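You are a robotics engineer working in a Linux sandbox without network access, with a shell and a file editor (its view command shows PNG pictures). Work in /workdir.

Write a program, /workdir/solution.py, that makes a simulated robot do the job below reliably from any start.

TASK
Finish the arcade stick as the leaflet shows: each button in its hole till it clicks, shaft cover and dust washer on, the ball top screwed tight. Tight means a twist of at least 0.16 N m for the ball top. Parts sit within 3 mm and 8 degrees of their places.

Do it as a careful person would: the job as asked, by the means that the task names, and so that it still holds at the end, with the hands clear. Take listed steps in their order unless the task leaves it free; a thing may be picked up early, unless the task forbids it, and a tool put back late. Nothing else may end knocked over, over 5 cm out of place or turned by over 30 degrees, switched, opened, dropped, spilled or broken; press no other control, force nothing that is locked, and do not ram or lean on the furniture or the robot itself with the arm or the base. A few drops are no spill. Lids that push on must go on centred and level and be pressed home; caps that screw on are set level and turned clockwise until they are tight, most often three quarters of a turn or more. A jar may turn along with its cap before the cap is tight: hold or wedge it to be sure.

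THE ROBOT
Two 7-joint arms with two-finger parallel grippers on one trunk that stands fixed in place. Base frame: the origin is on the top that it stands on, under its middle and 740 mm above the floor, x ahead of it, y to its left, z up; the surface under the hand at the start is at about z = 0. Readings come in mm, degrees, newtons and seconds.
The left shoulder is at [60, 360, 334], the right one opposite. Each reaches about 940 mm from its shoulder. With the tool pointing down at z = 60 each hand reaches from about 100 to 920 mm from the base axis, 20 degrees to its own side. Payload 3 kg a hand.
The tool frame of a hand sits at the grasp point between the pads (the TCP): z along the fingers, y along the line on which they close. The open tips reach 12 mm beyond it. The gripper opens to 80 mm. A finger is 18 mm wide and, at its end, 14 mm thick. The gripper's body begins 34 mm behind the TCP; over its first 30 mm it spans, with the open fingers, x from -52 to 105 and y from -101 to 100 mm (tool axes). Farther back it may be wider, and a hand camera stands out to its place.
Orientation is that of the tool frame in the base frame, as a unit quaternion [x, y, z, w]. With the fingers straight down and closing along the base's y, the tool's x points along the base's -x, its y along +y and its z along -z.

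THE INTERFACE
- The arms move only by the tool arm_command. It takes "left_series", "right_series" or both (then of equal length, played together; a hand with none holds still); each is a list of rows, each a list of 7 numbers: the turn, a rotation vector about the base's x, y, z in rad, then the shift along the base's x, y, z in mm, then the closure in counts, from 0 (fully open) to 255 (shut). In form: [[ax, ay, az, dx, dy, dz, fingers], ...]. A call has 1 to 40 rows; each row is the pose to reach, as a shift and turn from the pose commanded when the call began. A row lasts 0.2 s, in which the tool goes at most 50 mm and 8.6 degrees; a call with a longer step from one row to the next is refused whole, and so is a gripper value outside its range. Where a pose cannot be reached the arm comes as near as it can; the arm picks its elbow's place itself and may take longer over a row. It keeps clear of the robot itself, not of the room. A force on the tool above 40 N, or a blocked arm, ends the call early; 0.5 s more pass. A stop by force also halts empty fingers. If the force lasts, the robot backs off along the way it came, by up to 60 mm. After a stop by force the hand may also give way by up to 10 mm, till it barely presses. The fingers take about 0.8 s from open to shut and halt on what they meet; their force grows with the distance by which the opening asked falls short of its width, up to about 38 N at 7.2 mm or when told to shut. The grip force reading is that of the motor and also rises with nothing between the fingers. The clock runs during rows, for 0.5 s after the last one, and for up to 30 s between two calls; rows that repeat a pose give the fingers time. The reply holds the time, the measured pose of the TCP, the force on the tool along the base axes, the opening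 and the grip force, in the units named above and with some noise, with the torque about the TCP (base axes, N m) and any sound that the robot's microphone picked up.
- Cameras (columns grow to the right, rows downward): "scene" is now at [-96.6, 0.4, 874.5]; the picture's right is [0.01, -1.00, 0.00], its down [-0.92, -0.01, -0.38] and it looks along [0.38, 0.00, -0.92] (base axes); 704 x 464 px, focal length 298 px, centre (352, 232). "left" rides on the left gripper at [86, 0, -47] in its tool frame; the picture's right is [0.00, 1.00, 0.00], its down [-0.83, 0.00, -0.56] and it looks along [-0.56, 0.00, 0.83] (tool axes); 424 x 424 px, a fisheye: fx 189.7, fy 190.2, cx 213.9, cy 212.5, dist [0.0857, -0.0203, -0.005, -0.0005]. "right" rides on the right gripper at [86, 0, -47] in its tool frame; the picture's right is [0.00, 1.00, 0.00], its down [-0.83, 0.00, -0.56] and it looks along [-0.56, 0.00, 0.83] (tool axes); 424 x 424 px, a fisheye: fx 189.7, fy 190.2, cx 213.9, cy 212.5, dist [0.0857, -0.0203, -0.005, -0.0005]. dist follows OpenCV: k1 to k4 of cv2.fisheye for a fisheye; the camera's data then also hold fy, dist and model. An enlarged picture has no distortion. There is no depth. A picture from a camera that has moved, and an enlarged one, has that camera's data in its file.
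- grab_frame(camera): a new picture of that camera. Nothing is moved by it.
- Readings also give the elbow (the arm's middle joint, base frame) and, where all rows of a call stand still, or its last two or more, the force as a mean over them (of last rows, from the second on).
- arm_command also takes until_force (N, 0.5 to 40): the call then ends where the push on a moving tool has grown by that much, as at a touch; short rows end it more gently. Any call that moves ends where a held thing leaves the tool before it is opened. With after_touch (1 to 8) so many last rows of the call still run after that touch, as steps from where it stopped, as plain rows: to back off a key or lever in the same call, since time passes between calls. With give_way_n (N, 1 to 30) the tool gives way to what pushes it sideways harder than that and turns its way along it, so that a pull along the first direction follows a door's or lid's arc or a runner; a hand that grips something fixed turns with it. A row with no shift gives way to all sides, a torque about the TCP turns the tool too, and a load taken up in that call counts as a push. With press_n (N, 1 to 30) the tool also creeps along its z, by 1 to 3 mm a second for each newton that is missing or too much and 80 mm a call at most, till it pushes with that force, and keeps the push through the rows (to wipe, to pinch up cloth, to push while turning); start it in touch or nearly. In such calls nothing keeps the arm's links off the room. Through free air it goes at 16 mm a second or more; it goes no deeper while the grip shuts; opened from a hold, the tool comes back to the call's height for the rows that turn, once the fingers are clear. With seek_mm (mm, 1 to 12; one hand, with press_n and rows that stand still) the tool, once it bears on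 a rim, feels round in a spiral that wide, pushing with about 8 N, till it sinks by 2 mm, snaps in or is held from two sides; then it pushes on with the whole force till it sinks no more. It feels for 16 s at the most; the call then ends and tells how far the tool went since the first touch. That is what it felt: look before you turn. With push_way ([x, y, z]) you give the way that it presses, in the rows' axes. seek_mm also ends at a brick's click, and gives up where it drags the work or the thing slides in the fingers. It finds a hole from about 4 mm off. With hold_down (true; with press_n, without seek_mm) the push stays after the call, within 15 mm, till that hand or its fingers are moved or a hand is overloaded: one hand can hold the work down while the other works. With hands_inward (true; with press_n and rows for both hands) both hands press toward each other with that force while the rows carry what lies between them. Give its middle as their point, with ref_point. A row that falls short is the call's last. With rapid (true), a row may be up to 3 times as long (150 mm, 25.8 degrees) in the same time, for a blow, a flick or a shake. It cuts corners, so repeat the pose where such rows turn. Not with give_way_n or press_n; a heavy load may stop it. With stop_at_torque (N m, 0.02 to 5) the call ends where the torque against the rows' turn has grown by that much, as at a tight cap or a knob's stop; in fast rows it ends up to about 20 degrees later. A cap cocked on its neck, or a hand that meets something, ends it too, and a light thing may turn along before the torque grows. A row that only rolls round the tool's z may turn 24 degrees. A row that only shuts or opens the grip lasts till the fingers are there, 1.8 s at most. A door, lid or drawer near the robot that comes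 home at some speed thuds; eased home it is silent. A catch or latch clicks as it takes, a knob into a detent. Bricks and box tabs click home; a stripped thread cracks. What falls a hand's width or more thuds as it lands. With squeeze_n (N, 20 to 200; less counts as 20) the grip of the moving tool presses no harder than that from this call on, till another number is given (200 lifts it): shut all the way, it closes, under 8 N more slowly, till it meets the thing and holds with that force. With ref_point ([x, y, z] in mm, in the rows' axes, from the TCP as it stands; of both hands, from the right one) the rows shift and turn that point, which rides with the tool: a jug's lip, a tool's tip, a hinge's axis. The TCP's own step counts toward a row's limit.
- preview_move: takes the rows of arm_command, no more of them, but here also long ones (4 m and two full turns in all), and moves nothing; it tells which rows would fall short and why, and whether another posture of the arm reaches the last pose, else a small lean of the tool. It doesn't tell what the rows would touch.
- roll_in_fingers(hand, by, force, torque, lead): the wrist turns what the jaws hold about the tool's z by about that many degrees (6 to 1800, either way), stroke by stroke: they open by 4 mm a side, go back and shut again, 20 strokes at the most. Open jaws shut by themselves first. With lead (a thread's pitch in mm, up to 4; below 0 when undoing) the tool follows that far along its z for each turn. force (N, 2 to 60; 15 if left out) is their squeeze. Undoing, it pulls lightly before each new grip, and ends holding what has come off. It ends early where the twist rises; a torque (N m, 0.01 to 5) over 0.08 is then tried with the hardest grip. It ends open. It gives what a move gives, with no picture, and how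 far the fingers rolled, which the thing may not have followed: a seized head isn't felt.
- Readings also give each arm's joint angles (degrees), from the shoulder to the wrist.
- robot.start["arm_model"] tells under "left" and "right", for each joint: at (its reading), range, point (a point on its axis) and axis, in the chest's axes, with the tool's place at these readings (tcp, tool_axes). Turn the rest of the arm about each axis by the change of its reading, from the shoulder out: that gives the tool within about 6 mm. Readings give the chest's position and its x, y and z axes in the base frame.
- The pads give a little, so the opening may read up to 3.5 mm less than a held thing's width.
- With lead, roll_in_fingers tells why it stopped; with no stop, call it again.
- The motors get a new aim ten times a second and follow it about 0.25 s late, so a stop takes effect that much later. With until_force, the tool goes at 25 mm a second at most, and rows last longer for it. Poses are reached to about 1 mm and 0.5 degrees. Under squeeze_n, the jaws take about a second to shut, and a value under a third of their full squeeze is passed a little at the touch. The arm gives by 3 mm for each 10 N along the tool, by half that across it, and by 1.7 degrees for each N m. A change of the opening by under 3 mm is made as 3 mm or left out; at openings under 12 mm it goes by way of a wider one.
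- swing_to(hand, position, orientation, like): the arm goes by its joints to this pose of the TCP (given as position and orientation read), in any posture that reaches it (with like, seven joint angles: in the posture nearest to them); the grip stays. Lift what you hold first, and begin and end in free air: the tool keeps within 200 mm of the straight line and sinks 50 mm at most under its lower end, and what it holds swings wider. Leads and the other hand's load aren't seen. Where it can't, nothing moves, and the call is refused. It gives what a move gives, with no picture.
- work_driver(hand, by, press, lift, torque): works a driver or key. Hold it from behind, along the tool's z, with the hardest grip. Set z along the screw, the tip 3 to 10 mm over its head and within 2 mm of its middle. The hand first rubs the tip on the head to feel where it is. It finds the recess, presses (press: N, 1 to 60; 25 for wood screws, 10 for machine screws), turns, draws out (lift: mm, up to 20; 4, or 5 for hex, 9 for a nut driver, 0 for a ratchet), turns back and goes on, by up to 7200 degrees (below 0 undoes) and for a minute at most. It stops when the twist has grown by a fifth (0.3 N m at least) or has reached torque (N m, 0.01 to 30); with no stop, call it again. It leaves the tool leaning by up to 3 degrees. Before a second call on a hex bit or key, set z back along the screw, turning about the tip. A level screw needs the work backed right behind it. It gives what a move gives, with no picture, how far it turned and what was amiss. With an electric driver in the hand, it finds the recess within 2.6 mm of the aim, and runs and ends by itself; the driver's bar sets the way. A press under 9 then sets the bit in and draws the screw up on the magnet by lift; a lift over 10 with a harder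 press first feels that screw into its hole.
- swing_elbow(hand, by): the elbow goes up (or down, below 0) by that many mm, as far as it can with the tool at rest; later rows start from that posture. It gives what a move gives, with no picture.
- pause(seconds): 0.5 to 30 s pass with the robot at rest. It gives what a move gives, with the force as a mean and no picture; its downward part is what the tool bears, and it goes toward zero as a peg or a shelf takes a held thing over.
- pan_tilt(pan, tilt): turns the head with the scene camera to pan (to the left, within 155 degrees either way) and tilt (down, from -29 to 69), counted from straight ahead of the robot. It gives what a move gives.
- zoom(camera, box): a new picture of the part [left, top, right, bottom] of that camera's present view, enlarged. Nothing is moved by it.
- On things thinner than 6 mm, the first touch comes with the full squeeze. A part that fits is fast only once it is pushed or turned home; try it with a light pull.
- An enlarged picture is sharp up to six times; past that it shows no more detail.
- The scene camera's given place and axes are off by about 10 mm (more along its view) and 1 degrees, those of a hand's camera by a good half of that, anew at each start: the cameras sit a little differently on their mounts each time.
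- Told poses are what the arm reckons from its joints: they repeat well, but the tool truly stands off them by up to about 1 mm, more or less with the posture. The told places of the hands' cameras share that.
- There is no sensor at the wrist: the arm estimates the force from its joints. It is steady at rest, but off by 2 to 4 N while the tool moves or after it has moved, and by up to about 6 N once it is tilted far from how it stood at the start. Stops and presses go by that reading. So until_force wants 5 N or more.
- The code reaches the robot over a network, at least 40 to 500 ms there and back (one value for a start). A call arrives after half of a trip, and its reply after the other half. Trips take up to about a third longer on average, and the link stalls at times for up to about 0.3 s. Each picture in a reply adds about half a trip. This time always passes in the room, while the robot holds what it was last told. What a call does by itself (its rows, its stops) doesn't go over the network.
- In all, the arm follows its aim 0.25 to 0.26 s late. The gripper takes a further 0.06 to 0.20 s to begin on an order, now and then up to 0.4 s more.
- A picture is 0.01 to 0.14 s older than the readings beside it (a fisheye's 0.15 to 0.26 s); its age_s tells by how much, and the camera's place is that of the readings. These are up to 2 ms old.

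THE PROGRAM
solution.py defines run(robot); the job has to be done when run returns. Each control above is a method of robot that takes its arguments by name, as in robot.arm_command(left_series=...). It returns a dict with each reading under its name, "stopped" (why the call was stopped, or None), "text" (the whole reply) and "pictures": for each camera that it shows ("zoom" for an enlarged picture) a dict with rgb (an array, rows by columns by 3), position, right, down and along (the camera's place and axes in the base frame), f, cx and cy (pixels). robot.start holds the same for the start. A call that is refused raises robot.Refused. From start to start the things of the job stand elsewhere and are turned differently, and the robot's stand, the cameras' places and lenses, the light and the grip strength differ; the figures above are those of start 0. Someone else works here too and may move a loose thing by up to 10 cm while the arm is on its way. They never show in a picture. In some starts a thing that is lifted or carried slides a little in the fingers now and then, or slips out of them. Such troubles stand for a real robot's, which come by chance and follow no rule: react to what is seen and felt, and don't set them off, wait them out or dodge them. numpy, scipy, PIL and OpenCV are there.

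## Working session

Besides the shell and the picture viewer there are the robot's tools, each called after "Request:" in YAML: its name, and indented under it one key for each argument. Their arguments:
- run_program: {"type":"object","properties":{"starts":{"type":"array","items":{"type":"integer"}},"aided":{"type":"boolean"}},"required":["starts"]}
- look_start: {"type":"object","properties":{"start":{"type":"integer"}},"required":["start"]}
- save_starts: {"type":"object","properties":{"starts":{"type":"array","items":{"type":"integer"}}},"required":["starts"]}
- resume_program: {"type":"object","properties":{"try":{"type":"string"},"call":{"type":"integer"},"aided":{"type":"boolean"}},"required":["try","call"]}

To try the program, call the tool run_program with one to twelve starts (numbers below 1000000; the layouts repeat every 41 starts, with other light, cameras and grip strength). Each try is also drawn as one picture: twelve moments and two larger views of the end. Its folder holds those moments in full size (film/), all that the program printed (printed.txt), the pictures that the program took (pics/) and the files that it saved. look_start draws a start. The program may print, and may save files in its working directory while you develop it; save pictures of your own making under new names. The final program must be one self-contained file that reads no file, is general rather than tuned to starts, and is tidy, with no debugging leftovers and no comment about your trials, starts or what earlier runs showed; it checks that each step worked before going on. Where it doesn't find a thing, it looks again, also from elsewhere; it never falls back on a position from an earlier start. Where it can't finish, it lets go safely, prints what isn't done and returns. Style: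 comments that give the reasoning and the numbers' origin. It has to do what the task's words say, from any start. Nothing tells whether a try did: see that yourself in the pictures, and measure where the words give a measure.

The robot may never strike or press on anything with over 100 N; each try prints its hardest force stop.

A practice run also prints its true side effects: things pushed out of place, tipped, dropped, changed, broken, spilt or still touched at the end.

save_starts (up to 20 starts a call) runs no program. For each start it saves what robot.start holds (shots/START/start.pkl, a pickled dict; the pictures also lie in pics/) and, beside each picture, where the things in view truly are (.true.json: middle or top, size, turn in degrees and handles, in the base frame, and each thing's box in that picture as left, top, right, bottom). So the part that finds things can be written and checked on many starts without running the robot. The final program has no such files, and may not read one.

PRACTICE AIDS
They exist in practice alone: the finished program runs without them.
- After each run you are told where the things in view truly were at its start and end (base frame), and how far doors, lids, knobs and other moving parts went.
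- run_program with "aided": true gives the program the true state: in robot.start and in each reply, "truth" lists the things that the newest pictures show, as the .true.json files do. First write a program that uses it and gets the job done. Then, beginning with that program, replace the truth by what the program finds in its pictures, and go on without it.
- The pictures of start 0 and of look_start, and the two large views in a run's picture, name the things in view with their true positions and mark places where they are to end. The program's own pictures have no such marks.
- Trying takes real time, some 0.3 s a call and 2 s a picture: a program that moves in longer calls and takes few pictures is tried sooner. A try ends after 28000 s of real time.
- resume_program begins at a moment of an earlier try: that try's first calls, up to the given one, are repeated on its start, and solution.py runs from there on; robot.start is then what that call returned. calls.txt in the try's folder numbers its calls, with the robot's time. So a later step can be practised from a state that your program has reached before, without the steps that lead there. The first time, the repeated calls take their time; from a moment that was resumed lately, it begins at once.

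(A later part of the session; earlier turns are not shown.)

```bash
cd /workdir; cat src/d_arms.py src/e_table.py
```

```text
# ---------------------------------------------------------------------------- cameras and arms

def told_place(picture):
    axes = np.column_stack([picture["right"], picture["down"], picture["along"]])
    return Body(picture["position"], Rotation.from_matrix(axes).as_matrix())


class Camera:
    """error is how the camera truly stands from its told place: a shift and a turn, own axes."""

    def __init__(self, robot, name):
        self.robot, self.name, self.error = robot, name, np.zeros(6)
        self.lens = robot.start["pictures"][name]
        self.size = np.array(self.lens["rgb"].shape[1::-1], float)
        self.told = told_place(self.lens)

    def pixels(self, place, points):
        lens, p = self.lens, place.local(points)
        flat = p[:, :2] / np.maximum(p[:, 2:], 1)
        if lens.get("model") == "fisheye":
            r = np.linalg.norm(flat, axis=1, keepdims=True) + 1e-9
            t = np.arctan(r)
            flat *= t * (1 + sum(k * t ** (2 * n + 2) for n, k in enumerate(lens["dist"]))) / r
        return flat * lens["f"] + [lens["cx"], lens["cy"]]

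    def zoom(self, points):
        """An enlarged picture that holds these points."""
        pixels = self.pixels(corrected(self.told, self.error), points)
        low, high = np.clip([pixels.min(0), pixels.max(0)], 0, self.size)
        half = self.size / 2 * np.clip(((high - low) / self.size).max(), 1 / 6, 0.99)
        middle = np.clip((low + high) / 2, half + 1, self.size - half - 1)
        box = np.r_[middle - half, middle + half].tolist()
        picture = self.robot.zoom(camera=self.name, box=box)["pictures"]["zoom"]
        self.told = told_place(picture)
        place = corrected(self.told, self.error)
        rgb = cv2.GaussianBlur(picture["rgb"].astype(np.float32), (0, 0), 0.7)
        return View(rgb, place.at, place.axes, picture["f"], (picture["cx"], picture["cy"]))


class Pose(Body):
    """A place of the tool. At yaw 0 and pitch 0 it points down with its camera toward the robot;
    a pitch below 0 leans it toward the camera's side. The jaws always close level."""

    def __init__(self, at, yaw, pitch=0.):
        super().__init__(at, turn(UP, yaw) @ np.diag([-1., 1., -1.]) @ turn(EY, pitch))
        self.yaw, self.pitch = float(yaw), float(pitch)

    def raised(self, by, back=0.):
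        """So much higher, and so much farther back along the tool."""
        return self.placed(self.at + by * UP - back * self.axes[:, 2])

    def toward(self, other, share):
        return Pose(self.at + share * (other.at - self.at),
                    self.yaw + share * (other.yaw - self.yaw),
                    self.pitch + share * (other.pitch - self.pitch))

    def steps_to(self, other, length, degrees):
        """How many steps of that length or turn it is to the other pose."""
        return max(distance(self.at, other.at) / length,
                   np.hypot(other.yaw - self.yaw, other.pitch - self.pitch) / degrees)

    def way_to(self, other, length, degrees):
        """The poses after each of those steps."""
        count = int(self.steps_to(other, length, degrees)) + 1
        return [self.toward(other, (k + 1) / count) for k in range(count)]


TIPS = 12.  # how far the fingers reach beyond the tool's point


def finger_boxes(opening):
    """Pads and shanks in the tool's frame, as measured in pictures."""
    y = opening / 2
    return [box for s in (-1, 1) for box in (Box((-9, 9), (s * y, s * (y + 15)), (-6, TIPS)),
                                             Box((-10.5, 10.5), (s * y, s * (y + 26)), (-34, -6)))]


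# The rest of the hand, likewise: its bar, the lug on its back, the camera and its stalk.
HAND_BOXES = [Box((-21, 21), (-104, 101), (-70, -34)), Box((-33, 33), (-104, 101), (-155, -70)),
              Box((-52, -31), (-17, 17), (-87, -47)), Box((72, 110), (-15, 15), (-88, -47)),
              Box((30, 72), (-15, 15), (-110, -80))]


def closure_for(opening):
    return int(round(255 * np.clip(1 - opening / 80, 0, 1)))


SHOULDER = np.array([60., 360., 334.])  # the left one
ALOFT = np.array([403., 0., 66.])  # from the shoulder to a hand that is high over everything

# The robot keeps its hands well clear of its own two columns and of its mast. Each row is a point
# of the tool and its least distance from a column and from the mast; fitted to what preview_move
# allows, they are good to 7 mm.
KEEP_CLEAR = np.array([(0, 0, 0, 92, 94), (0, -50, -30, 140, 68), (0, 0, -30, 140, 60),
                       (0, 50, -30, 140, 68), (0, -110, -36, 0, 68), (0, 110, -36, 0, 68),
                       (0, 0, -90, 171, 60), (0, 0, -207, 195, 60), (62, 0, -65, 144, 46)])


def crowding(pose):
    """By how much the hand may be too near the robot itself."""
    x, y, _ = pose.world(KEEP_CLEAR[:, :3]).T
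    gaps = np.column_stack([np.hypot(x - 52, np.abs(y) - SHOULDER[1]), np.hypot(x + 3, y)])
    return max(0., (KEEP_CLEAR[:, 3:] + 7 - gaps).max())


class Arm:
    def __init__(self, robot, side):
        self.robot, self.side, self.sign = robot, side, 1 if side == "left" else -1
        self.shoulder = SHOULDER * [1, self.sign, 1]
        # Parked here it hides nothing from the scene camera and is out of the other's way.
        self.home = self.aloft(48 * self.sign, 20 * self.sign)
        self.camera, self.closure = Camera(robot, side), 0
        self.mount = self.camera.told.seen_from(self.told_tool(robot.start))
        self.held = None  # the part in the fingers, in the tool's frame
        self.read(robot.start)

    def told_tool(self, reply):
        axes = Rotation.from_quat(reply[f"{self.side}_orientation"]).as_matrix()
        return Body(reply[f"{self.side}_position"], axes)

    def note(self, tool):
        self.tool = tool
        self.camera.told = self.mount.carried_by(tool)
        # The last joint tells which way round the tool is wound.
        rough = heading(tool.at - self.shoulder) + self.sign * self.joints[6]
        yaw = rough + wrap(heading(tool.axes[:, 1]) - 90 - rough)
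        along = Pose(tool.at, yaw).axes.T @ tool.axes[:, 2]
        self.pose = Pose(tool.at, yaw, np.degrees(np.arctan2(along[0], along[2])))

    def read(self, reply):
        """Takes in a reply; tells whether the call ran through."""
        self.joints = reply[f"{self.side}_joint angles"]
        self.note(self.told_tool(reply))
        self.text, self.opening = reply["text"], reply[f"{self.side}_gripper_width"]
        self.cramped = "out of reach" in self.text
        return not reply["stopped"] and not self.cramped

    def rows(self, poses, start):
        rows, last = [], np.zeros(3)
        for pose in poses:
            vector = Rotation.from_matrix(pose.axes @ start.axes.T).as_rotvec()
            # Past half a turn the vector goes on growing instead of jumping to the other side.
            last = min(vector, vector - 2 * np.pi * unit(vector), key=lambda v: distance(v, last))
            rows.append([*last.tolist(), *(pose.at - start.at).tolist(), self.closure])
        return rows

    def command(self, rows, **options):
        return self.read(self.robot.arm_command(**{f"{self.side}_series": rows}, **options))

    def stay(self, count=1, **options):
        return self.command([[0., 0., 0., 0., 0., 0., self.closure]] * count, **options)

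    def go(self, goal, pace=45., **options):
        """Along a straight line, easing in and out, at pace mm a row; tells whether it got there.
        Rows count from the measured pose, which also takes out any standing error."""
        steps, ramp = self.pose.steps_to(goal, pace, 7.5), 0.35 if pace > 5 else 1.
        speeds = np.array([1.])
        while speeds.sum() < steps or speeds[0] > ramp:
            count = np.arange(1, len(speeds) + 2)
            speeds = np.minimum(1, ramp * np.minimum(count, count[::-1]))
        poses = [self.pose.toward(goal, share) for share in speeds.cumsum() / speeds.sum()]
        poses.append(goal)  # time to settle
        start = self.tool
        for first in range(0, len(poses), 40):
            if not self.command(self.rows(poses[first:first + 40], start), **options):
                return False
            start = poses[first:first + 40][-1]
        return True

    def travel(self, *path, **options):
        """A move through free air, with whatever is held."""
        for pose in path:
            if self.pose.steps_to(pose, 1.5, 1) < 1 and pose is not path[-1]:
                continue
            clear = self.go(pose, **options)
            if self.cramped:  # on a long way the elbow may sag toward the mast
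                self.raise_elbow()
                clear = self.go(pose, **options)
            expect(self.held is None or self.opening > 5, "the part slipped from the fingers")
            expect(clear, "a move was stopped")

    def raise_elbow(self):
        with suppress(self.robot.Refused):
            self.read(self.robot.swing_elbow(hand=self.side, by=300))

    def follow(self, route):
        """The last leg of a route leads down among the things, so it ends at a touch."""
        self.travel(*route[:-1])
        self.travel(route[-1], pace=25, until_force=12)

    def aloft(self, bearing, yaw):
        return Pose(self.shoulder + turn(UP, bearing) @ ALOFT, yaw)

    def swing(self, pose):
        """By the joints from one pose aloft to another, to end with the elbow straight up. Along
        rows the arm picks its elbow's place itself and drifts into postures that reach less."""
        bearing = heading(pose.at - self.shoulder)
        joints = [-self.sign * bearing, -28, 0, 136, 0, 72, self.sign * (pose.yaw - bearing)]
        if np.abs(np.subtract(self.joints, joints)).max() > 30:
            with suppress(self.robot.Refused):
                self.read(self.robot.swing_to(
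                    hand=self.side, position=pose.at.tolist(), like=joints,
                    orientation=Rotation.from_matrix(pose.axes).as_quat().tolist()))

    def face(self, goal):
        """An arm that is aloft turns toward the goal, as far as the mast and its joints let it."""
        if self.pose.at[2] > self.home.at[2] - 10:
            bearing = self.sign * np.clip(self.sign * heading(goal.at - self.shoulder), -58, 48)
            easy = self.easy_yaw(self.aloft(bearing, 0).at)
            self.swing(self.aloft(bearing, np.clip(goal.yaw, easy - 140, easy + 140)))

    def reaches(self, *path):
        poses = [pose for a, b in zip([self.pose, *path], path) for pose in a.way_to(b, 400, 30)]
        reply = self.robot.preview_move(**{f"{self.side}_series": self.rows(poses, self.tool)})
        self.cramped = "every row is in reach" not in reply["text"]
        return not self.cramped

    def set_jaws(self, opening, **options):
        self.closure = closure_for(opening)
        self.stay(**options)

    def look(self, points):
        """An enlarged picture of these points, with the own hand as what may hide them."""
        view = self.camera.zoom(np.asarray(points))
        # The picture tells the orientation more finely than the reading. Its place is taken from
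        # the reading, so that what is seen and what is moved share one frame.
        self.note(Body(self.tool.at, self.camera.told.axes @ self.mount.axes.T))
        view.at, view.screens = self.eye(self.tool).at, self.screens()
        return view

    def screens(self):
        return [box.carried_by(self.tool) for box in finger_boxes(self.opening) + HAND_BOXES[:1]]

    def eye(self, pose):
        """The true place of the camera, were the tool at this pose."""
        return corrected(self.mount.carried_by(pose), self.camera.error)

    def easy_yaw(self, at):
        """The last joint's range of 328 degrees lies about the arm's heading, 45 degrees inward."""
        return heading(at - self.shoulder) - 45 * self.sign

    def unwound(self, at, yaw):
        """The turn of this yaw that the last joint can take."""
        return self.easy_yaw(at) + wrap(yaw - self.easy_yaw(at))

    def wrist(self, pose):
        """The wrist joint lies 210 mm behind the tool and 88 mm off its axis, toward the arm."""
        back = pose.world([0, 0, -210])
        return back + 88 * unit(np.cross(pose.axes[:, 2],
                                         np.cross(self.shoulder - back, pose.axes[:, 2])))

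    def strain(self, pose):
        """A price for poses near the robot, or near the end of a joint's range. The wrist can be
        235 to 725 mm from the shoulder, and on its way up a low one has to pass it."""
        reach = self.wrist(pose) - self.shoulder
        span, passing = np.linalg.norm([reach, at_height(reach, max(reach[2], 0))], axis=1)
        twist = abs(pose.yaw - self.easy_yaw(pose.at))
        return (0.3 * max(0., 300 - passing, span - 620) + 2 * max(0., 255 - passing, span - 700)
                + 0.5 * max(0., twist - 110) + 5 * crowding(pose))

    def effort(self, pose):
        """A small price for the way there, to settle ties."""
        return 0.008 * distance(self.pose.at, pose.at) + 0.02 * abs(self.pose.yaw - pose.yaw)


def around(point, radius):
    """Points that frame a ball of this radius, for a picture."""
    return point + radius * unit(grid(*[(-1., 0., 1.)] * 3))


# ------------------------------------------------------------------------ the map of the table

CELL = 2.
MAP_X, MAP_Y = np.arange(-100, 760, CELL), np.arange(-800, 800, CELL)
MAP = grid(MAP_X, MAP_Y, [0.]).reshape(len(MAP_X), len(MAP_Y), 3)
# The parts lie between the arms, from the mast to the leaflets; one that fell may roll farther.
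FIELD = grid([0., 590.], [-500., 480.], [0.])
OUTFIELDS = [grid([0., 690.], [0., side], [0.]) for side in (-790, 790)]
# The mast with its clamp and foot, and an arm's foot; measured in pictures.
MAST = [Box((-100, 25), (-25, 25), (0, 900)), Box((0, 73), (-27, 27), (0, 106)),
        Box((-100, 50), (-50, 50), (0, 55))]
ARM_FOOT_RADIUS = 80.
WALL_X = 690.


class Spot(namedtuple("Spot", "kinds patch view levels holes alone")):
    """A patch in a view that may be a part of one of these kinds, resting on one of these levels
    or in one of these holes; alone is how free of furniture it stands (0..1)."""

    def place(self, level):
        """Seen from aside, a part's middle stands nearer the camera than its patch."""
        ground, height = MAP[self.patch].mean(0), level - self.kinds[0].shape.foot
        return ground + (self.view.at - ground) * height / self.view.at[2]

    @cached_property
    def at(self):
        return self.place(self.levels[0])

    def guesses(self, kind):
        return [*(part for level in self.levels
                  for part in ways_to_rest(kind, self.place(level), level)),
                *(part for hole in self.holes for part in ways_to_sink(kind, hole))]

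    def likeness(self, kind):
        """About 1 for a part of this kind that stands free, and under 0.3 for most else."""
        trust = {k: recognise(self.view, ways_to_rest(k, self.at, self.levels[0]), 4)[1]
                 for k in self.kinds}
        return max(0., 0.3 + 2 * trust[kind] - max(trust.values())) ** 3 * self.alone ** 2


def cells(points):
    """Map coordinates in OpenCV's order: column (y), then row (x)."""
    return ((points[..., :2] - [MAP_X[0], MAP_Y[0]]) / CELL)[..., ::-1]


def footprint(points):
    mask = np.zeros(MAP.shape[:2], np.uint8)
    cv2.fillConvexPoly(mask, cv2.convexHull(np.round(cells(points) * 16).astype(np.int32)), 1,
                       shift=4)
    return mask > 0


def grown(mask, by):
    return cv2.dilate(mask.astype(np.uint8), disc(by / CELL)) > 0


def opened(mask, width):
    """Without what is narrower than width."""
    return cv2.morphologyEx(mask.astype(np.uint8), cv2.MORPH_OPEN, disc(width / CELL / 2)) > 0


def patches(mask, least, most):
    """The connected patches whose area lies between these many square mm."""
    count, labels, stats, _ = cv2.connectedComponentsWithStats(mask.astype(np.uint8))
    return [labels == k for k in range(1, count) if least < stats[k, 4] * CELL ** 2 < most]


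def from_arm_feet():
    return np.hypot(MAP[..., 0] - SHOULDER[0], np.abs(MAP[..., 1]) - SHOULDER[1])


def find_case(view, done, yaws=range(0, 360, 4)):
    """Matches a grey panel with marks at its holes against the picture, then fits its edges."""
    points = MAP[::2, ::2] + PANEL * UP
    rgb = cv2.resize(view.sample(MAP + PANEL * UP), points.shape[1::-1], None, 0, 0, cv2.INTER_AREA)
    seen, grey = view.shows(points), np.clip(rgb.mean(-1), 0, 255)
    usual = cv2.medianBlur(grey.astype(np.uint8), 15) + 10.
    panel = seen & (name_colours(rgb) == "white") & (grey < 1.5 * usual)
    marked = seen * np.clip(4 * np.abs(grey + 10 - usual) / usual + ~panel, 0, 1)
    ticks = 2 * CELL * np.arange(-45, 46)
    near = grid(ticks, ticks, [0.]).reshape(len(ticks), len(ticks), 3)
    seats = np.array([step.seat[:2] for step in STEPS])
    best = (-np.inf,)
    for yaw in yaws:
        flat = (near @ turn(UP, yaw))[..., :2]
        outside = (np.abs(flat) - Case.HALF).max(-1)
        from_seat = np.linalg.norm(flat[..., None, :] - seats, axis=-1).min(-1)
        plain, rim, holes = (outside < -4) & (from_seat > 18), abs(outside - 12) < 8, from_seat < 13
        score = sum(cv2.filter2D(layer.astype(np.float32), -1, yes / yes.sum() - no / no.sum())
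                    for layer, yes, no in ((panel, plain, rim), (marked, holes, plain)))
        top = np.unravel_index(score.argmax(), score.shape)
        if score[top] > best[0]:
            best = (score[top], Case(points[top], yaw, done))
    case = fit([view], best[1], (10, 10, 5), (0.01, 0.01, 5), (8, 6, 4, 3, 2, 2))
    return Case(case.at, heading(case.axes[:, 0]), done) if support([view], case) > 0.4 else None


def rough_calibration(views, case):
    """A hand camera's shift misplaces the case by a step that turns with the hand. So views from
    several sides give a first guess of both: the case, and the camera's error."""
    yaws = heading(case.axes[:, 0]) + np.arange(-8, 9, 4)
    found = [(view, seen) for view in views for seen in [find_case(view, case.done, yaws)] if seen]
    expect(len(found) > 2, "the hand camera sees the case from too few sides")
    rows = np.vstack([np.hstack([np.eye(2), -view.axes[:2]]) for view, _ in found])
    answer = np.linalg.lstsq(rows, np.ravel([seen.at[:2] for _, seen in found]), rcond=0.01)[0]
    return found[0][1].placed(at_height(answer, PANEL)), np.r_[answer[2:], 0, 0, 0]


def find_board(view, peg):
    boards = [Board(at_height(peg, 0), turn(UP, yaw)) for yaw in range(0, 360, 6)]
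    board = max(boards, key=lambda b: support([view], b))
    board = fit([view], board, (2, 2, 0.01), (0.01, 0.01, 5), (3, 2))
    return board if support([view], board) > 0.42 else None


def ways_to_rest(kind, at, level):
    """Upright, on its head, and on its side in every direction; on the case also leaning."""
    shape, axes = kind.shape, [UP]
    if shape is TUBE:
        axes += list(circle(12)[:6])
    elif shape in (LARGE, SMALL):  # lying, a button rests on its flange and its foot: 5 degrees up
        axes += [-UP, *(circle(12) + 0.09 * UP)]
    if level > Board.SEAT and shape is not SPHERE:
        axes += list(0.4 * circle(8) + UP)
    return [Part(kind, at, axis).resting(level) for axis in axes]


def ways_to_sink(kind, hole):
    """Over an open hole a button is down on its tabs, or lies across it, or is cocked by some
    30 degrees between its rims; the heights follow from the sizes of both."""
    if kind.shape not in (LARGE, SMALL):
        return []
    return [Part(kind, hole - 5 * UP),
            *(Part(kind, hole + 10 * UP, way + 0.2 * UP) for way in circle(12)),
            *(Part(kind, hole + 3 * way + 8 * UP, 0.58 * way + UP) for way in circle(12))]


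def recognise(view, guesses, reach):
    """The part that best explains the picture within reach of one of these, and its support."""
    def slid(part):
        swivel = 15 if 10 < part.tilt < 170 else 0.01
        return fit([view], part, (reach, reach, 0.3), (0.01, 0.01, swivel), (reach, reach / 2, 2))

    def settled(part):
        """It may also lean on something or stand on something thin, most of all on the case."""
        leeway = 3 if part.at[2] > Board.SEAT + 10 else 1
        return fit([view], part, (2, 2, leeway), 0.01 if part.kind is BALL else 4 * leeway,
                   (1 + leeway, 2, 1.5, 1, 1))

    best = sorted(map(slid, guesses), key=lambda part: -support([view], part))[:3]
    return max(((part, support([view], part)) for part in map(settled, best)), key=lambda t: t[1])


class Survey:
    """What one picture from above tells: spots that may be parts, and how high all else may be."""

    def __init__(self, view, case, board):
        self.view, self.board, self.spots = view, board, []
        self.holes = [case.mouth(step) for step in BUTTON_STEPS if step not in case.done]
        self.loose = {step.kind for step in STEPS if step not in case.done}
        rgb, seen = view.sample(MAP), view.shows(MAP)
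        seen[seen] = ~view.hidden(MAP[seen], view.screens)
        # The table's wood tells the light's colour cast.
        wood = seen & (name_colours(rgb) == "table")
        names = name_colours(rgb, np.median(chroma(rgb[wood]), 0) - COLOUR_VALUES[0]
                             if wood.any() else 0.)
        wood, grey = seen & (names == "table"), rgb.mean(-1)
        self.panel = seen & self.shadow(case.world(grid(*np.outer(Case.HALF - 4, [-1, 1]), [0.])))
        fitted = np.any([self.shadow(part.skin()) for part in case.fittings()], 0)
        mast = np.vstack([MAST[1].skin(300), grid([-100., 55.], [-55., 55.], [0., 120.])])
        explained = grown(self.shadow(case.block().skin(300)) | self.shadow(mast), 5)
        free, light = seen & ~grown(fitted, 4), np.median(grey[seen & (wood | explained)])
        ground = wood | explained | grown(opened(seen & (grey < 0.5 * light), 100), 6)  # or a mat

        # Glare bleaches much of a glossy cap, so the colours vote over a few mm round each cell.
        # It also blurs the line between red and orange; the shapes tell those apart later.
        families = ((RED, BALL, ORANGE), (YELLOW,), (GREEN,), (BLUE,))
        masks = [free & np.isin(names, [kind.colour for kind in kinds]) for kinds in families]
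        votes = np.array([cv2.GaussianBlur(mask.astype(np.float32), (0, 0), 5 / CELL)
                          for mask in masks])
        vivid, winner = votes.sum(0) > 0.3, votes.argmax(0)
        for k, kinds in enumerate(families):
            for patch in patches(opened(vivid & (winner == k), 14), 250, 6000):
                # Buttons printed on the leaflet have no ground round them.
                if ground[grown(patch, 12) & ~grown(patch, 4)].mean() > 0.3:
                    explained |= grown(patch, 6)
                    for piece in self.split(patch):  # one at the picture's edge may be longer
                        self.add(kinds, piece, seen[grown(piece, 12)].mean())

        # White parts are grey patches too small to be furniture, or bright ones on the panel.
        other = seen & ~wood & ~explained
        pale = (other & ~grown(opened(other, 50), 2) & (from_arm_feet() > ARM_FOOT_RADIUS + 25)
                & (grey > 0.4 * light))
        if self.panel.any():
            bright = self.panel & (names == "white") & (grey > 1.35 * np.median(grey[self.panel]))
            pale |= opened(binary_fill_holes(bright), 10)  # the lettering is narrower
        for patch in patches(opened(grown(pale, 2), 10), 150, 2200):
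            alone = (wood | explained)[grown(patch, 12) & ~grown(patch, 3)].mean()
            if alone > 0.5:
                self.add((WASHER if patch.sum() * CELL ** 2 > 950 else COVER,), patch, alone)
            if alone > 0.9:
                other &= ~grown(patch, 4)
        # Small wood-coloured patches are mostly print, or the table's light on something white.
        bare = np.any([np.zeros_like(wood), *patches(opened(wood, 16), 8000, np.inf)], 0)
        self.other, self.bare = opened(other, 8) | ~seen, ~grown(~bare, 4)

    def shadow(self, points):
        """The cells of the map that these points hide from the camera."""
        eye = self.view.at
        return footprint(eye + (points - eye) * eye[2] / np.maximum(eye[2] - points[:, 2:], 1))

    def add(self, kinds, patch, alone):
        kinds = [kind for kind in kinds if kind in self.loose]
        if kinds:
            spot = Spot(kinds, patch, self.view, [0], [], alone)
            if self.panel[patch].mean() > 0.6:
                holes = [hole for hole in self.holes if distance(hole, spot.place(PANEL)) < 32]
                spot = spot._replace(levels=[PANEL], holes=holes)
            elif WASHER in kinds:
                spot = spot._replace(levels=[Board.SEAT, Board.HEIGHT, 0])
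            elif self.board and self.board.covers(spot.place(Board.HEIGHT)):
                spot = spot._replace(levels=[0, Board.HEIGHT])
            self.spots.append(spot)

    def split(self, patch):
        """Parts of one colour may touch: a patch much larger than one button is cut across."""
        middle = MAP[patch].mean(0)
        count = int(patch.sum() / self.shadow(Part(RED, middle).resting(0).skin()).sum() + 0.62)
        along = (MAP - middle) @ np.linalg.svd(MAP[patch] - middle, full_matrices=False)[2][0]
        cuts = np.quantile(along[patch], np.linspace(0, 1, max(count, 1) + 1))
        return [patch & (along >= low) & (along <= high) for low, high in zip(cuts, cuts[1:])]

    def guess_heights(self):
        """One picture gives no heights, so these err on the high side: the things on the rack
        stand a little in from its edge and are 105 mm high at most, and the leaflets at the back
        rise by 1.65 mm for each mm from their feet, to 265 mm."""
        other = ~opened(~self.other, 24)
        inward = cv2.distanceTransform(other.astype(np.uint8), cv2.DIST_L2, 5) * CELL
        behind = np.zeros(other.shape, np.float32)
        for row in np.flatnonzero(MAP_X > 420):
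            behind[row] = (behind[row - 1] + CELL) * other[row]
        heights = np.maximum(np.minimum(5 * inward, 108), np.minimum(2 * behind, 270))
        # Nothing can reach up into a line of sight that ends on the bare table.
        eye = self.view.at
        for z in range(10, 270, 10):
            beyond = cells(eye + (MAP + z * UP - eye) * eye[2] / (eye[2] - z)).astype(np.float32)
            clear = cv2.remap(self.bare.astype(np.uint8), beyond, None, cv2.INTER_NEAREST) > 0
            heights[clear] = np.minimum(heights[clear], z)
        return heights
```

```bash
cd /workdir; cat src/f_planning.py
```

```text
# ------------------------------------------------------------------------------------ planning

# From so far over a grasp and back along the tool the camera sees the part well past the fingers.
HOVER = (25., 35.)
BARRED = 1e5  # the price of a pose at which the hand would hit something
LANE_X = 420.  # along this line both arms reach everywhere, clear of their own columns
PITCHES = (-36, 60)  # beyond these the hand touches the table with a part standing on it
STRAIGHT = 13.  # with more pitch than this the finger tips come too low over the other buttons

# How a part goes on: where its foot meets the case (over the panel), how far it is lowered from
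# there, how far it must have gone to be surely in its hole or over the shaft, the hardest push for
# that, the pitches that the hand may have, and the price of setting it down to take it anew.
# A button's chamfers alone let it sink by 3.5 mm, and past 8 mm the fingers would meet its
# neighbours. The washer is hard to get off the bare table. The ball turns about the tool's axis.
Entry = namedtuple("Entry", "height depth least push pitches regrasp")
ENTRIES = {**{step.kind: Entry(0, 8, 6, 18, (-STRAIGHT, STRAIGHT), 30) for step in BUTTON_STEPS},
           COVER: Entry(37, 37, 22, 12, (-STRAIGHT, STRAIGHT), 30),
           WASHER: Entry(37, 28, 22, 8, (-STRAIGHT, 45), 300),
           BALL: Entry(37, 9, 2, 8, (0, 0), 30)}


class Option(namedtuple("Option", "cost arm pose opening")):
    """A way to hold a part or to put it somewhere; the least costly one in reach is taken."""

    def is_like(self, other):
        return self.arm is other.arm and self.pose.steps_to(other.pose, 30, 20) < 1

    def regret(self, bad):
        """What it costs more once another has ended in a setback: a little for the same arm, more
        for a like pose, and most for putting the fingers of either arm in the very same place."""
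        same = (distance(self.pose.at, bad.pose.at) < 2
                and abs(self.pose.axes[:, 1] @ bad.pose.axes[:, 1]) > 0.99)
        return 5 * (self.arm is bad.arm) + 15 * self.is_like(bad) + 40 * same


class Room:
    """How high things stand over each cell of the map, as layers with a price for entering."""
    # The price of each mm that fingers or hand dip into a layer, and how many mm count: for what is
    # known, with three margins, and for what is guessed, without a margin and with one.
    PRICES = ((1e6, 10), (2, 10), (0.7, 10), (4, 60), (0.3, 60))

    def __init__(self, case, board, spots, guess):
        known = np.where((from_arm_feet() < ARM_FOOT_RADIUS) | (MAP[..., 0] > WALL_X), 900., 0.)
        lumps = [case.block().skin(300) + 1.5 * UP, *(box.skin(1000) for box in MAST),
                 *(part.skin() for part in case.fittings()),
                 *(Part(spot.kinds[0], spot.at).skin() for spot in spots)]
        if board:
            lumps += [board.corners() + Board.HEIGHT * UP,
                      *(board.world(peg + 5 * circle(8) + Board.PEG_HEIGHT * UP)
                        for peg in Board.PEGS)]
        for points in lumps:
            known = np.maximum(known, footprint(points) * points[:, 2].max())
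        self.taken = np.maximum(known, guess) > 0

        def widened(heights, by):
            return cv2.dilate(heights.astype(np.float32), disc(by / CELL))

        self.layers = np.dstack([*(widened(known, by) for by in (2, 6, 12)),
                                 guess, widened(guess, 16)])

    def dips(self, points):
        column, row = np.clip(np.round(cells(points)).astype(int), 0,
                              np.array(MAP.shape[1::-1]) - 1).T
        return np.maximum(0., (self.layers[row, column] - points[:, 2:]).max(0))

    def risk(self, arm, pose, hand):
        """The price of standing at this pose; hand is what outline() gives."""
        fingers, body = (pose.world(points) for points in hand)
        groups = [fingers - UP, np.vstack([body - 3 * UP, around(arm.wrist(pose), 75)])]
        return sum(price * min(dip, most) for points in groups
                   for dip, (price, most) in zip(self.dips(points), self.PRICES))

    def sees(self, eye, target):
        return self.dips(np.linspace(target, eye, 40)[2:])[[0, 3]].max() == 0

    def way_out(self, part):
        """The shift that takes the part farthest from what stands round it."""
        base = part.at - (part.depth - 2) * UP + part.shape.radius * circle(8)
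        return min(35 * circle(16), key=lambda way: sum(
            self.dips(base + share * way).sum() for share in (0.3, 0.6, 1, 1.4)))

    def clearings(self, near):
        """Places on the bare table with much room round them and in easy reach, best first."""
        room = cv2.distanceTransform((~self.taken).astype(np.uint8), cv2.DIST_L2, 5) * CELL
        handy = (np.abs(MAP - [335, 0, 0]) < [185, 400, 1]).all(-1) & (from_arm_feet() > 260)
        worth = handy * (np.minimum(room, 90) + 0.1 * np.minimum(from_arm_feet(), 380)
                         - 0.03 * np.linalg.norm(MAP - near, axis=-1))
        for _ in range(7):
            place = MAP[np.unravel_index(worth.argmax(), worth.shape)]
            worth = worth * (np.linalg.norm(MAP - place, axis=-1) > 70)
            yield place


# The last link of the arm is a drum round the tool's axis behind the hand.
HAND_BODY = np.vstack([*(box.skin(9) for box in HAND_BOXES),
                       *(50 * circle(24) - back * UP for back in range(110, 291, 30))])


@lru_cache(None)
def outline(opening):
    return np.vstack([box.skin(4) for box in finger_boxes(opening)]), HAND_BODY


def laden_outline(arm):
    fingers, body = outline(round(arm.opening))
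    return np.vstack([fingers, arm.held.skin()]) if arm.held else fingers, body


def climbs(pose, height):
    """Ways from the pose up to that height: straight up and, from a leaning pose, back along the
    tool, which keeps the wrist away from an overhanging shoulder."""
    rise = max(0., height - pose.at[2])
    slanted = [pose.raised(0, rise / -pose.axes[2, 2])] if abs(pose.pitch) > STRAIGHT else []
    return slanted + [pose.raised(rise)]


def route(room, arm, goal, *onward):
    """Poses that lead up, across and down to the goal, such that the onward ones are in reach
    too. A low way is preferred: what slips from the fingers then has not far to fall."""
    arm.face(goal)
    hand = laden_outline(arm)

    def price(path):
        # Straight up from where the hand stands is always free.
        legs = path if distance(path[0].at[:2], arm.pose.at[:2]) < 1 else [arm.pose, *path]
        legs = [a.way_to(b, 20, 10) for a, b in zip(legs, legs[1:])]
        risk = sum(max(room.risk(arm, pose.raised(-10), hand) for pose in leg) for leg in legs)
        strain = np.mean(np.sort([arm.strain(pose) for leg in legs for pose in leg])[-5:])
        return risk + strain + path[-2].at[2] / 20 + 2 * len(path)

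    direct = [[start, end, goal] for height in (108, 135, 200, 300)[arm.held is None:]
              for start, end in product(climbs(arm.pose, height), climbs(goal, height))]
    by_lane = [[start, *(Pose([LANE_X, *pose.at[1:]], pose.yaw) for pose in (start, end)), end, goal]
               for start, end, _ in direct]
    ways = [way for paths in (direct, by_lane)
            for way in sorted(zip(map(price, paths), paths), key=lambda way: way[0])[:3]]
    for cost, path in sorted(ways, key=lambda way: way[0]):
        if cost < BARRED and arm.reaches(*path, *onward):
            return path
    arm.cramped = True
    return None


def loosen(room, arm):
    """Short steps take a cramped arm to where it moves more freely."""
    def price(pose):
        return (arm.strain(pose) + room.risk(arm, pose, laden_outline(arm))
                + (abs(pose.at[0] - LANE_X) - pose.at[2]) / 20)

    for _ in range(3):
        steps = 30 * unit(grid((-1, 0, 1), (-1, 0, 1), (0, 1)))
        for pose in sorted((arm.pose.placed(arm.pose.at + step) for step in steps), key=price):
            if price(pose) < BARRED and arm.reaches(pose) and arm.go(pose, 10, until_force=8):
                break


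def by_cost(room, options):
    """The options from the least costly on. The room's price is slow to reckon, so it is added
    only to those that come up."""
    queue = sorted((option.cost, k, False) for k, option in enumerate(options))
    while queue:
        cost, k, priced = heapq.heappop(queue)
        _, arm, pose, opening = options[k]
        if priced:
            yield options[k]._replace(cost=cost)
        else:
            cost += room.risk(arm, pose, outline(round(opening)))
            if cost < BARRED:
                heapq.heappush(queue, (cost, k, True))


def righting_pitch(held):
    """The tool's pitch at which the held part stands most nearly upright."""
    return float(np.degrees(np.arctan2(held.axis[0], -held.axis[2])))


def held_tilt(held, pitch):
    return angle(Pose(np.zeros(3), 0, pitch).axes @ held.axis, UP)


def least_tilt(held):
    """How nearly upright the hand can stand the part on the table, with 3 degrees to spare."""
    return held_tilt(held, np.clip(righting_pitch(held), PITCHES[0] + 3, PITCHES[1] - 3))


def goes_on(held, leeway=0.):
    """Whether the part can go on as it is held."""
    if held.kind is BALL:
        return held_tilt(held, 0) < 1 + leeway
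    pitch, (least, most) = righting_pitch(held), ENTRIES[held.kind].pitches
    return least - leeway < pitch < most + leeway and held_tilt(held, pitch) < 5


def under_floor(pose, floor):
    """How much higher the pose must be for its finger tips to clear the floor."""
    return max(0., floor + 1.5 - pose.world([(-9, 0, TIPS), (9, 0, TIPS)])[:, 2].min())


def grasp_pose(part, yaw, pitch, aside=0.):
    """The part's grip lies 4 mm short of the finger tips, toward their lower corner; a ball taken
    straight lies in the middle of the pads. aside shifts the grasp along the tool's x.
    Also tells by how much the floor keeps the tips from getting that far down."""
    pose = Pose(np.zeros(3), yaw, pitch)
    bite = np.array([np.clip(aside - 6 * np.sin(np.radians(pitch)), -7, 7), 0,
                     3 if part.kind is BALL and abs(pitch) < STRAIGHT else 8])
    along = abs(part.axis @ pose.axes[:, 1]) > 0.7  # taken end to end
    pose = pose.placed(part.at + (0 if along else part.shape.grip) * part.axis - pose.axes @ bite)
    bottom = part.at[2] - part.depth
    short = under_floor(pose, PANEL if bottom > Board.PEG_HEIGHT else min(bottom, Board.HEIGHT))
    return pose.raised(short), short


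def grasps(room, arms, part, onward, inertia):
    """Every way to take the part, priced by how well it can then be stood upright and brought to
    its seat; inertia weighs the way there."""
    options, skin, ends = [], part.skin() - part.at, part.ends()
    for part in ends if part.tilt > 45 else [max(ends, key=lambda end: end.axis[2])]:
        yaws = heading(part.axis) * (15 < part.tilt < 165) + np.arange(0, 360, 15)
        for yaw, pitch, aside in grid(yaws, np.arange(PITCHES[0], PITCHES[1] + 1, 3), (0, -5, 5)):
            pose, short = grasp_pose(part, yaw, pitch, aside)
            held, opening = part.seen_from(pose), np.ptp(skin @ pose.axes[:, 1]) + 10
            needed = righting_pitch(held)
            left = least_tilt(held)
            cost = (0.4 * abs(needed) + 3 * abs(aside) + 10 * short
                    + 2 * max(0., left - part.shape.topple / 2) + 80 * (left > part.shape.topple)
                    + 25 * (not room.sees(arms[0].eye(pose.raised(*HOVER)).at, part.at)))
            for arm in arms:
                pose = Pose(pose.at, arm.unwound(pose.at, yaw), pitch)
                own = arm.strain(pose) + inertia * arm.effort(pose)
                own += onward(arm, needed) if goes_on(held) else ENTRIES[part.kind].regrasp
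                options.append(Option(cost + own, arm, pose, opening))
    # The last resort, dearer than any grasp with room for the fingers: shut tips on top of it.
    over = at_height(part.at, part.skin()[:, 2].max() + TIPS + 12)
    return options + [Option(600 + arm.strain(pose) + inertia * arm.effort(pose), arm, pose, 0)
                      for arm, yaw in product(arms, yaws)
                      for pose in [Pose(over, arm.unwound(over, yaw))]]


def next_grasp(room, arms, part, onward):
    """The price of taking up a part that is set down so; one that leans needs a steep pitch."""
    if part.tilt < part.shape.topple:
        return min(arm.strain(Pose(part.at, arm.easy_yaw(part.at))) + onward(arm, 0)
                   for arm in arms)
    poses = [(arm, grasp_pose(part, arm.unwound(part.at, heading(part.axis) + side), pitch)[0])
             for arm in arms for side, pitch in ((0, PITCHES[1] - 3), (180, PITCHES[0] + 6))]
    return min(100., *(arm.strain(pose) + room.risk(arm, pose, outline(46)) for arm, pose in poses))


def holding(held, foot, yaw, pitch):
    """The pose of the tool that puts the held part's foot at this point."""
    pose = Pose(np.zeros(3), yaw, pitch)
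    return pose.placed(foot - pose.axes @ held.foot)


def placings(arm, held, foot, pitches):
    """Every way to bring the held part's foot to this point and let go there."""
    options, opening = [], np.ptp(held.skin()[:, 1]) + 9
    for yaw, pitch in grid(np.arange(0, 360, 15), pitches):
        pose = holding(held, foot, arm.unwound(foot, yaw), pitch)
        low = held.carried_by(pose)
        pose = pose.raised(foot[2] + low.depth - low.at[2])
        pose = pose.raised(under_floor(pose, foot[2]))
        cost = 4 * held_tilt(held, pitch) + arm.strain(pose) + arm.effort(pose)
        options.append(Option(cost, arm, pose, opening))
    return options


def prospects(room, arms, kind, foot):
    """Gives onward(arm, pitch): how much worse than the best it is for an arm that holds such a
    part at that pitch to bring its foot to this point. At worst it hands the part over."""
    part, entry = Part(kind, 200 * UP), ENTRIES[kind]
    pitches = [p for p in range(*PITCHES, 3) if entry.pitches[0] <= p <= entry.pitches[1]]

    def price(arm, pitch):
        options = placings(arm, part.seen_from(grasp_pose(part, 0, pitch)[0]), foot, [pitch])
        return next((option.cost for option in by_cost(room, options)), BARRED)

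    prices = np.array([[price(arm, pitch) for pitch in pitches] for arm in arms])
    prices = np.minimum(prices - prices.min(), entry.regrasp)
    return lambda arm, pitch: np.interp(pitch, pitches, prices[arms.index(arm)])
```

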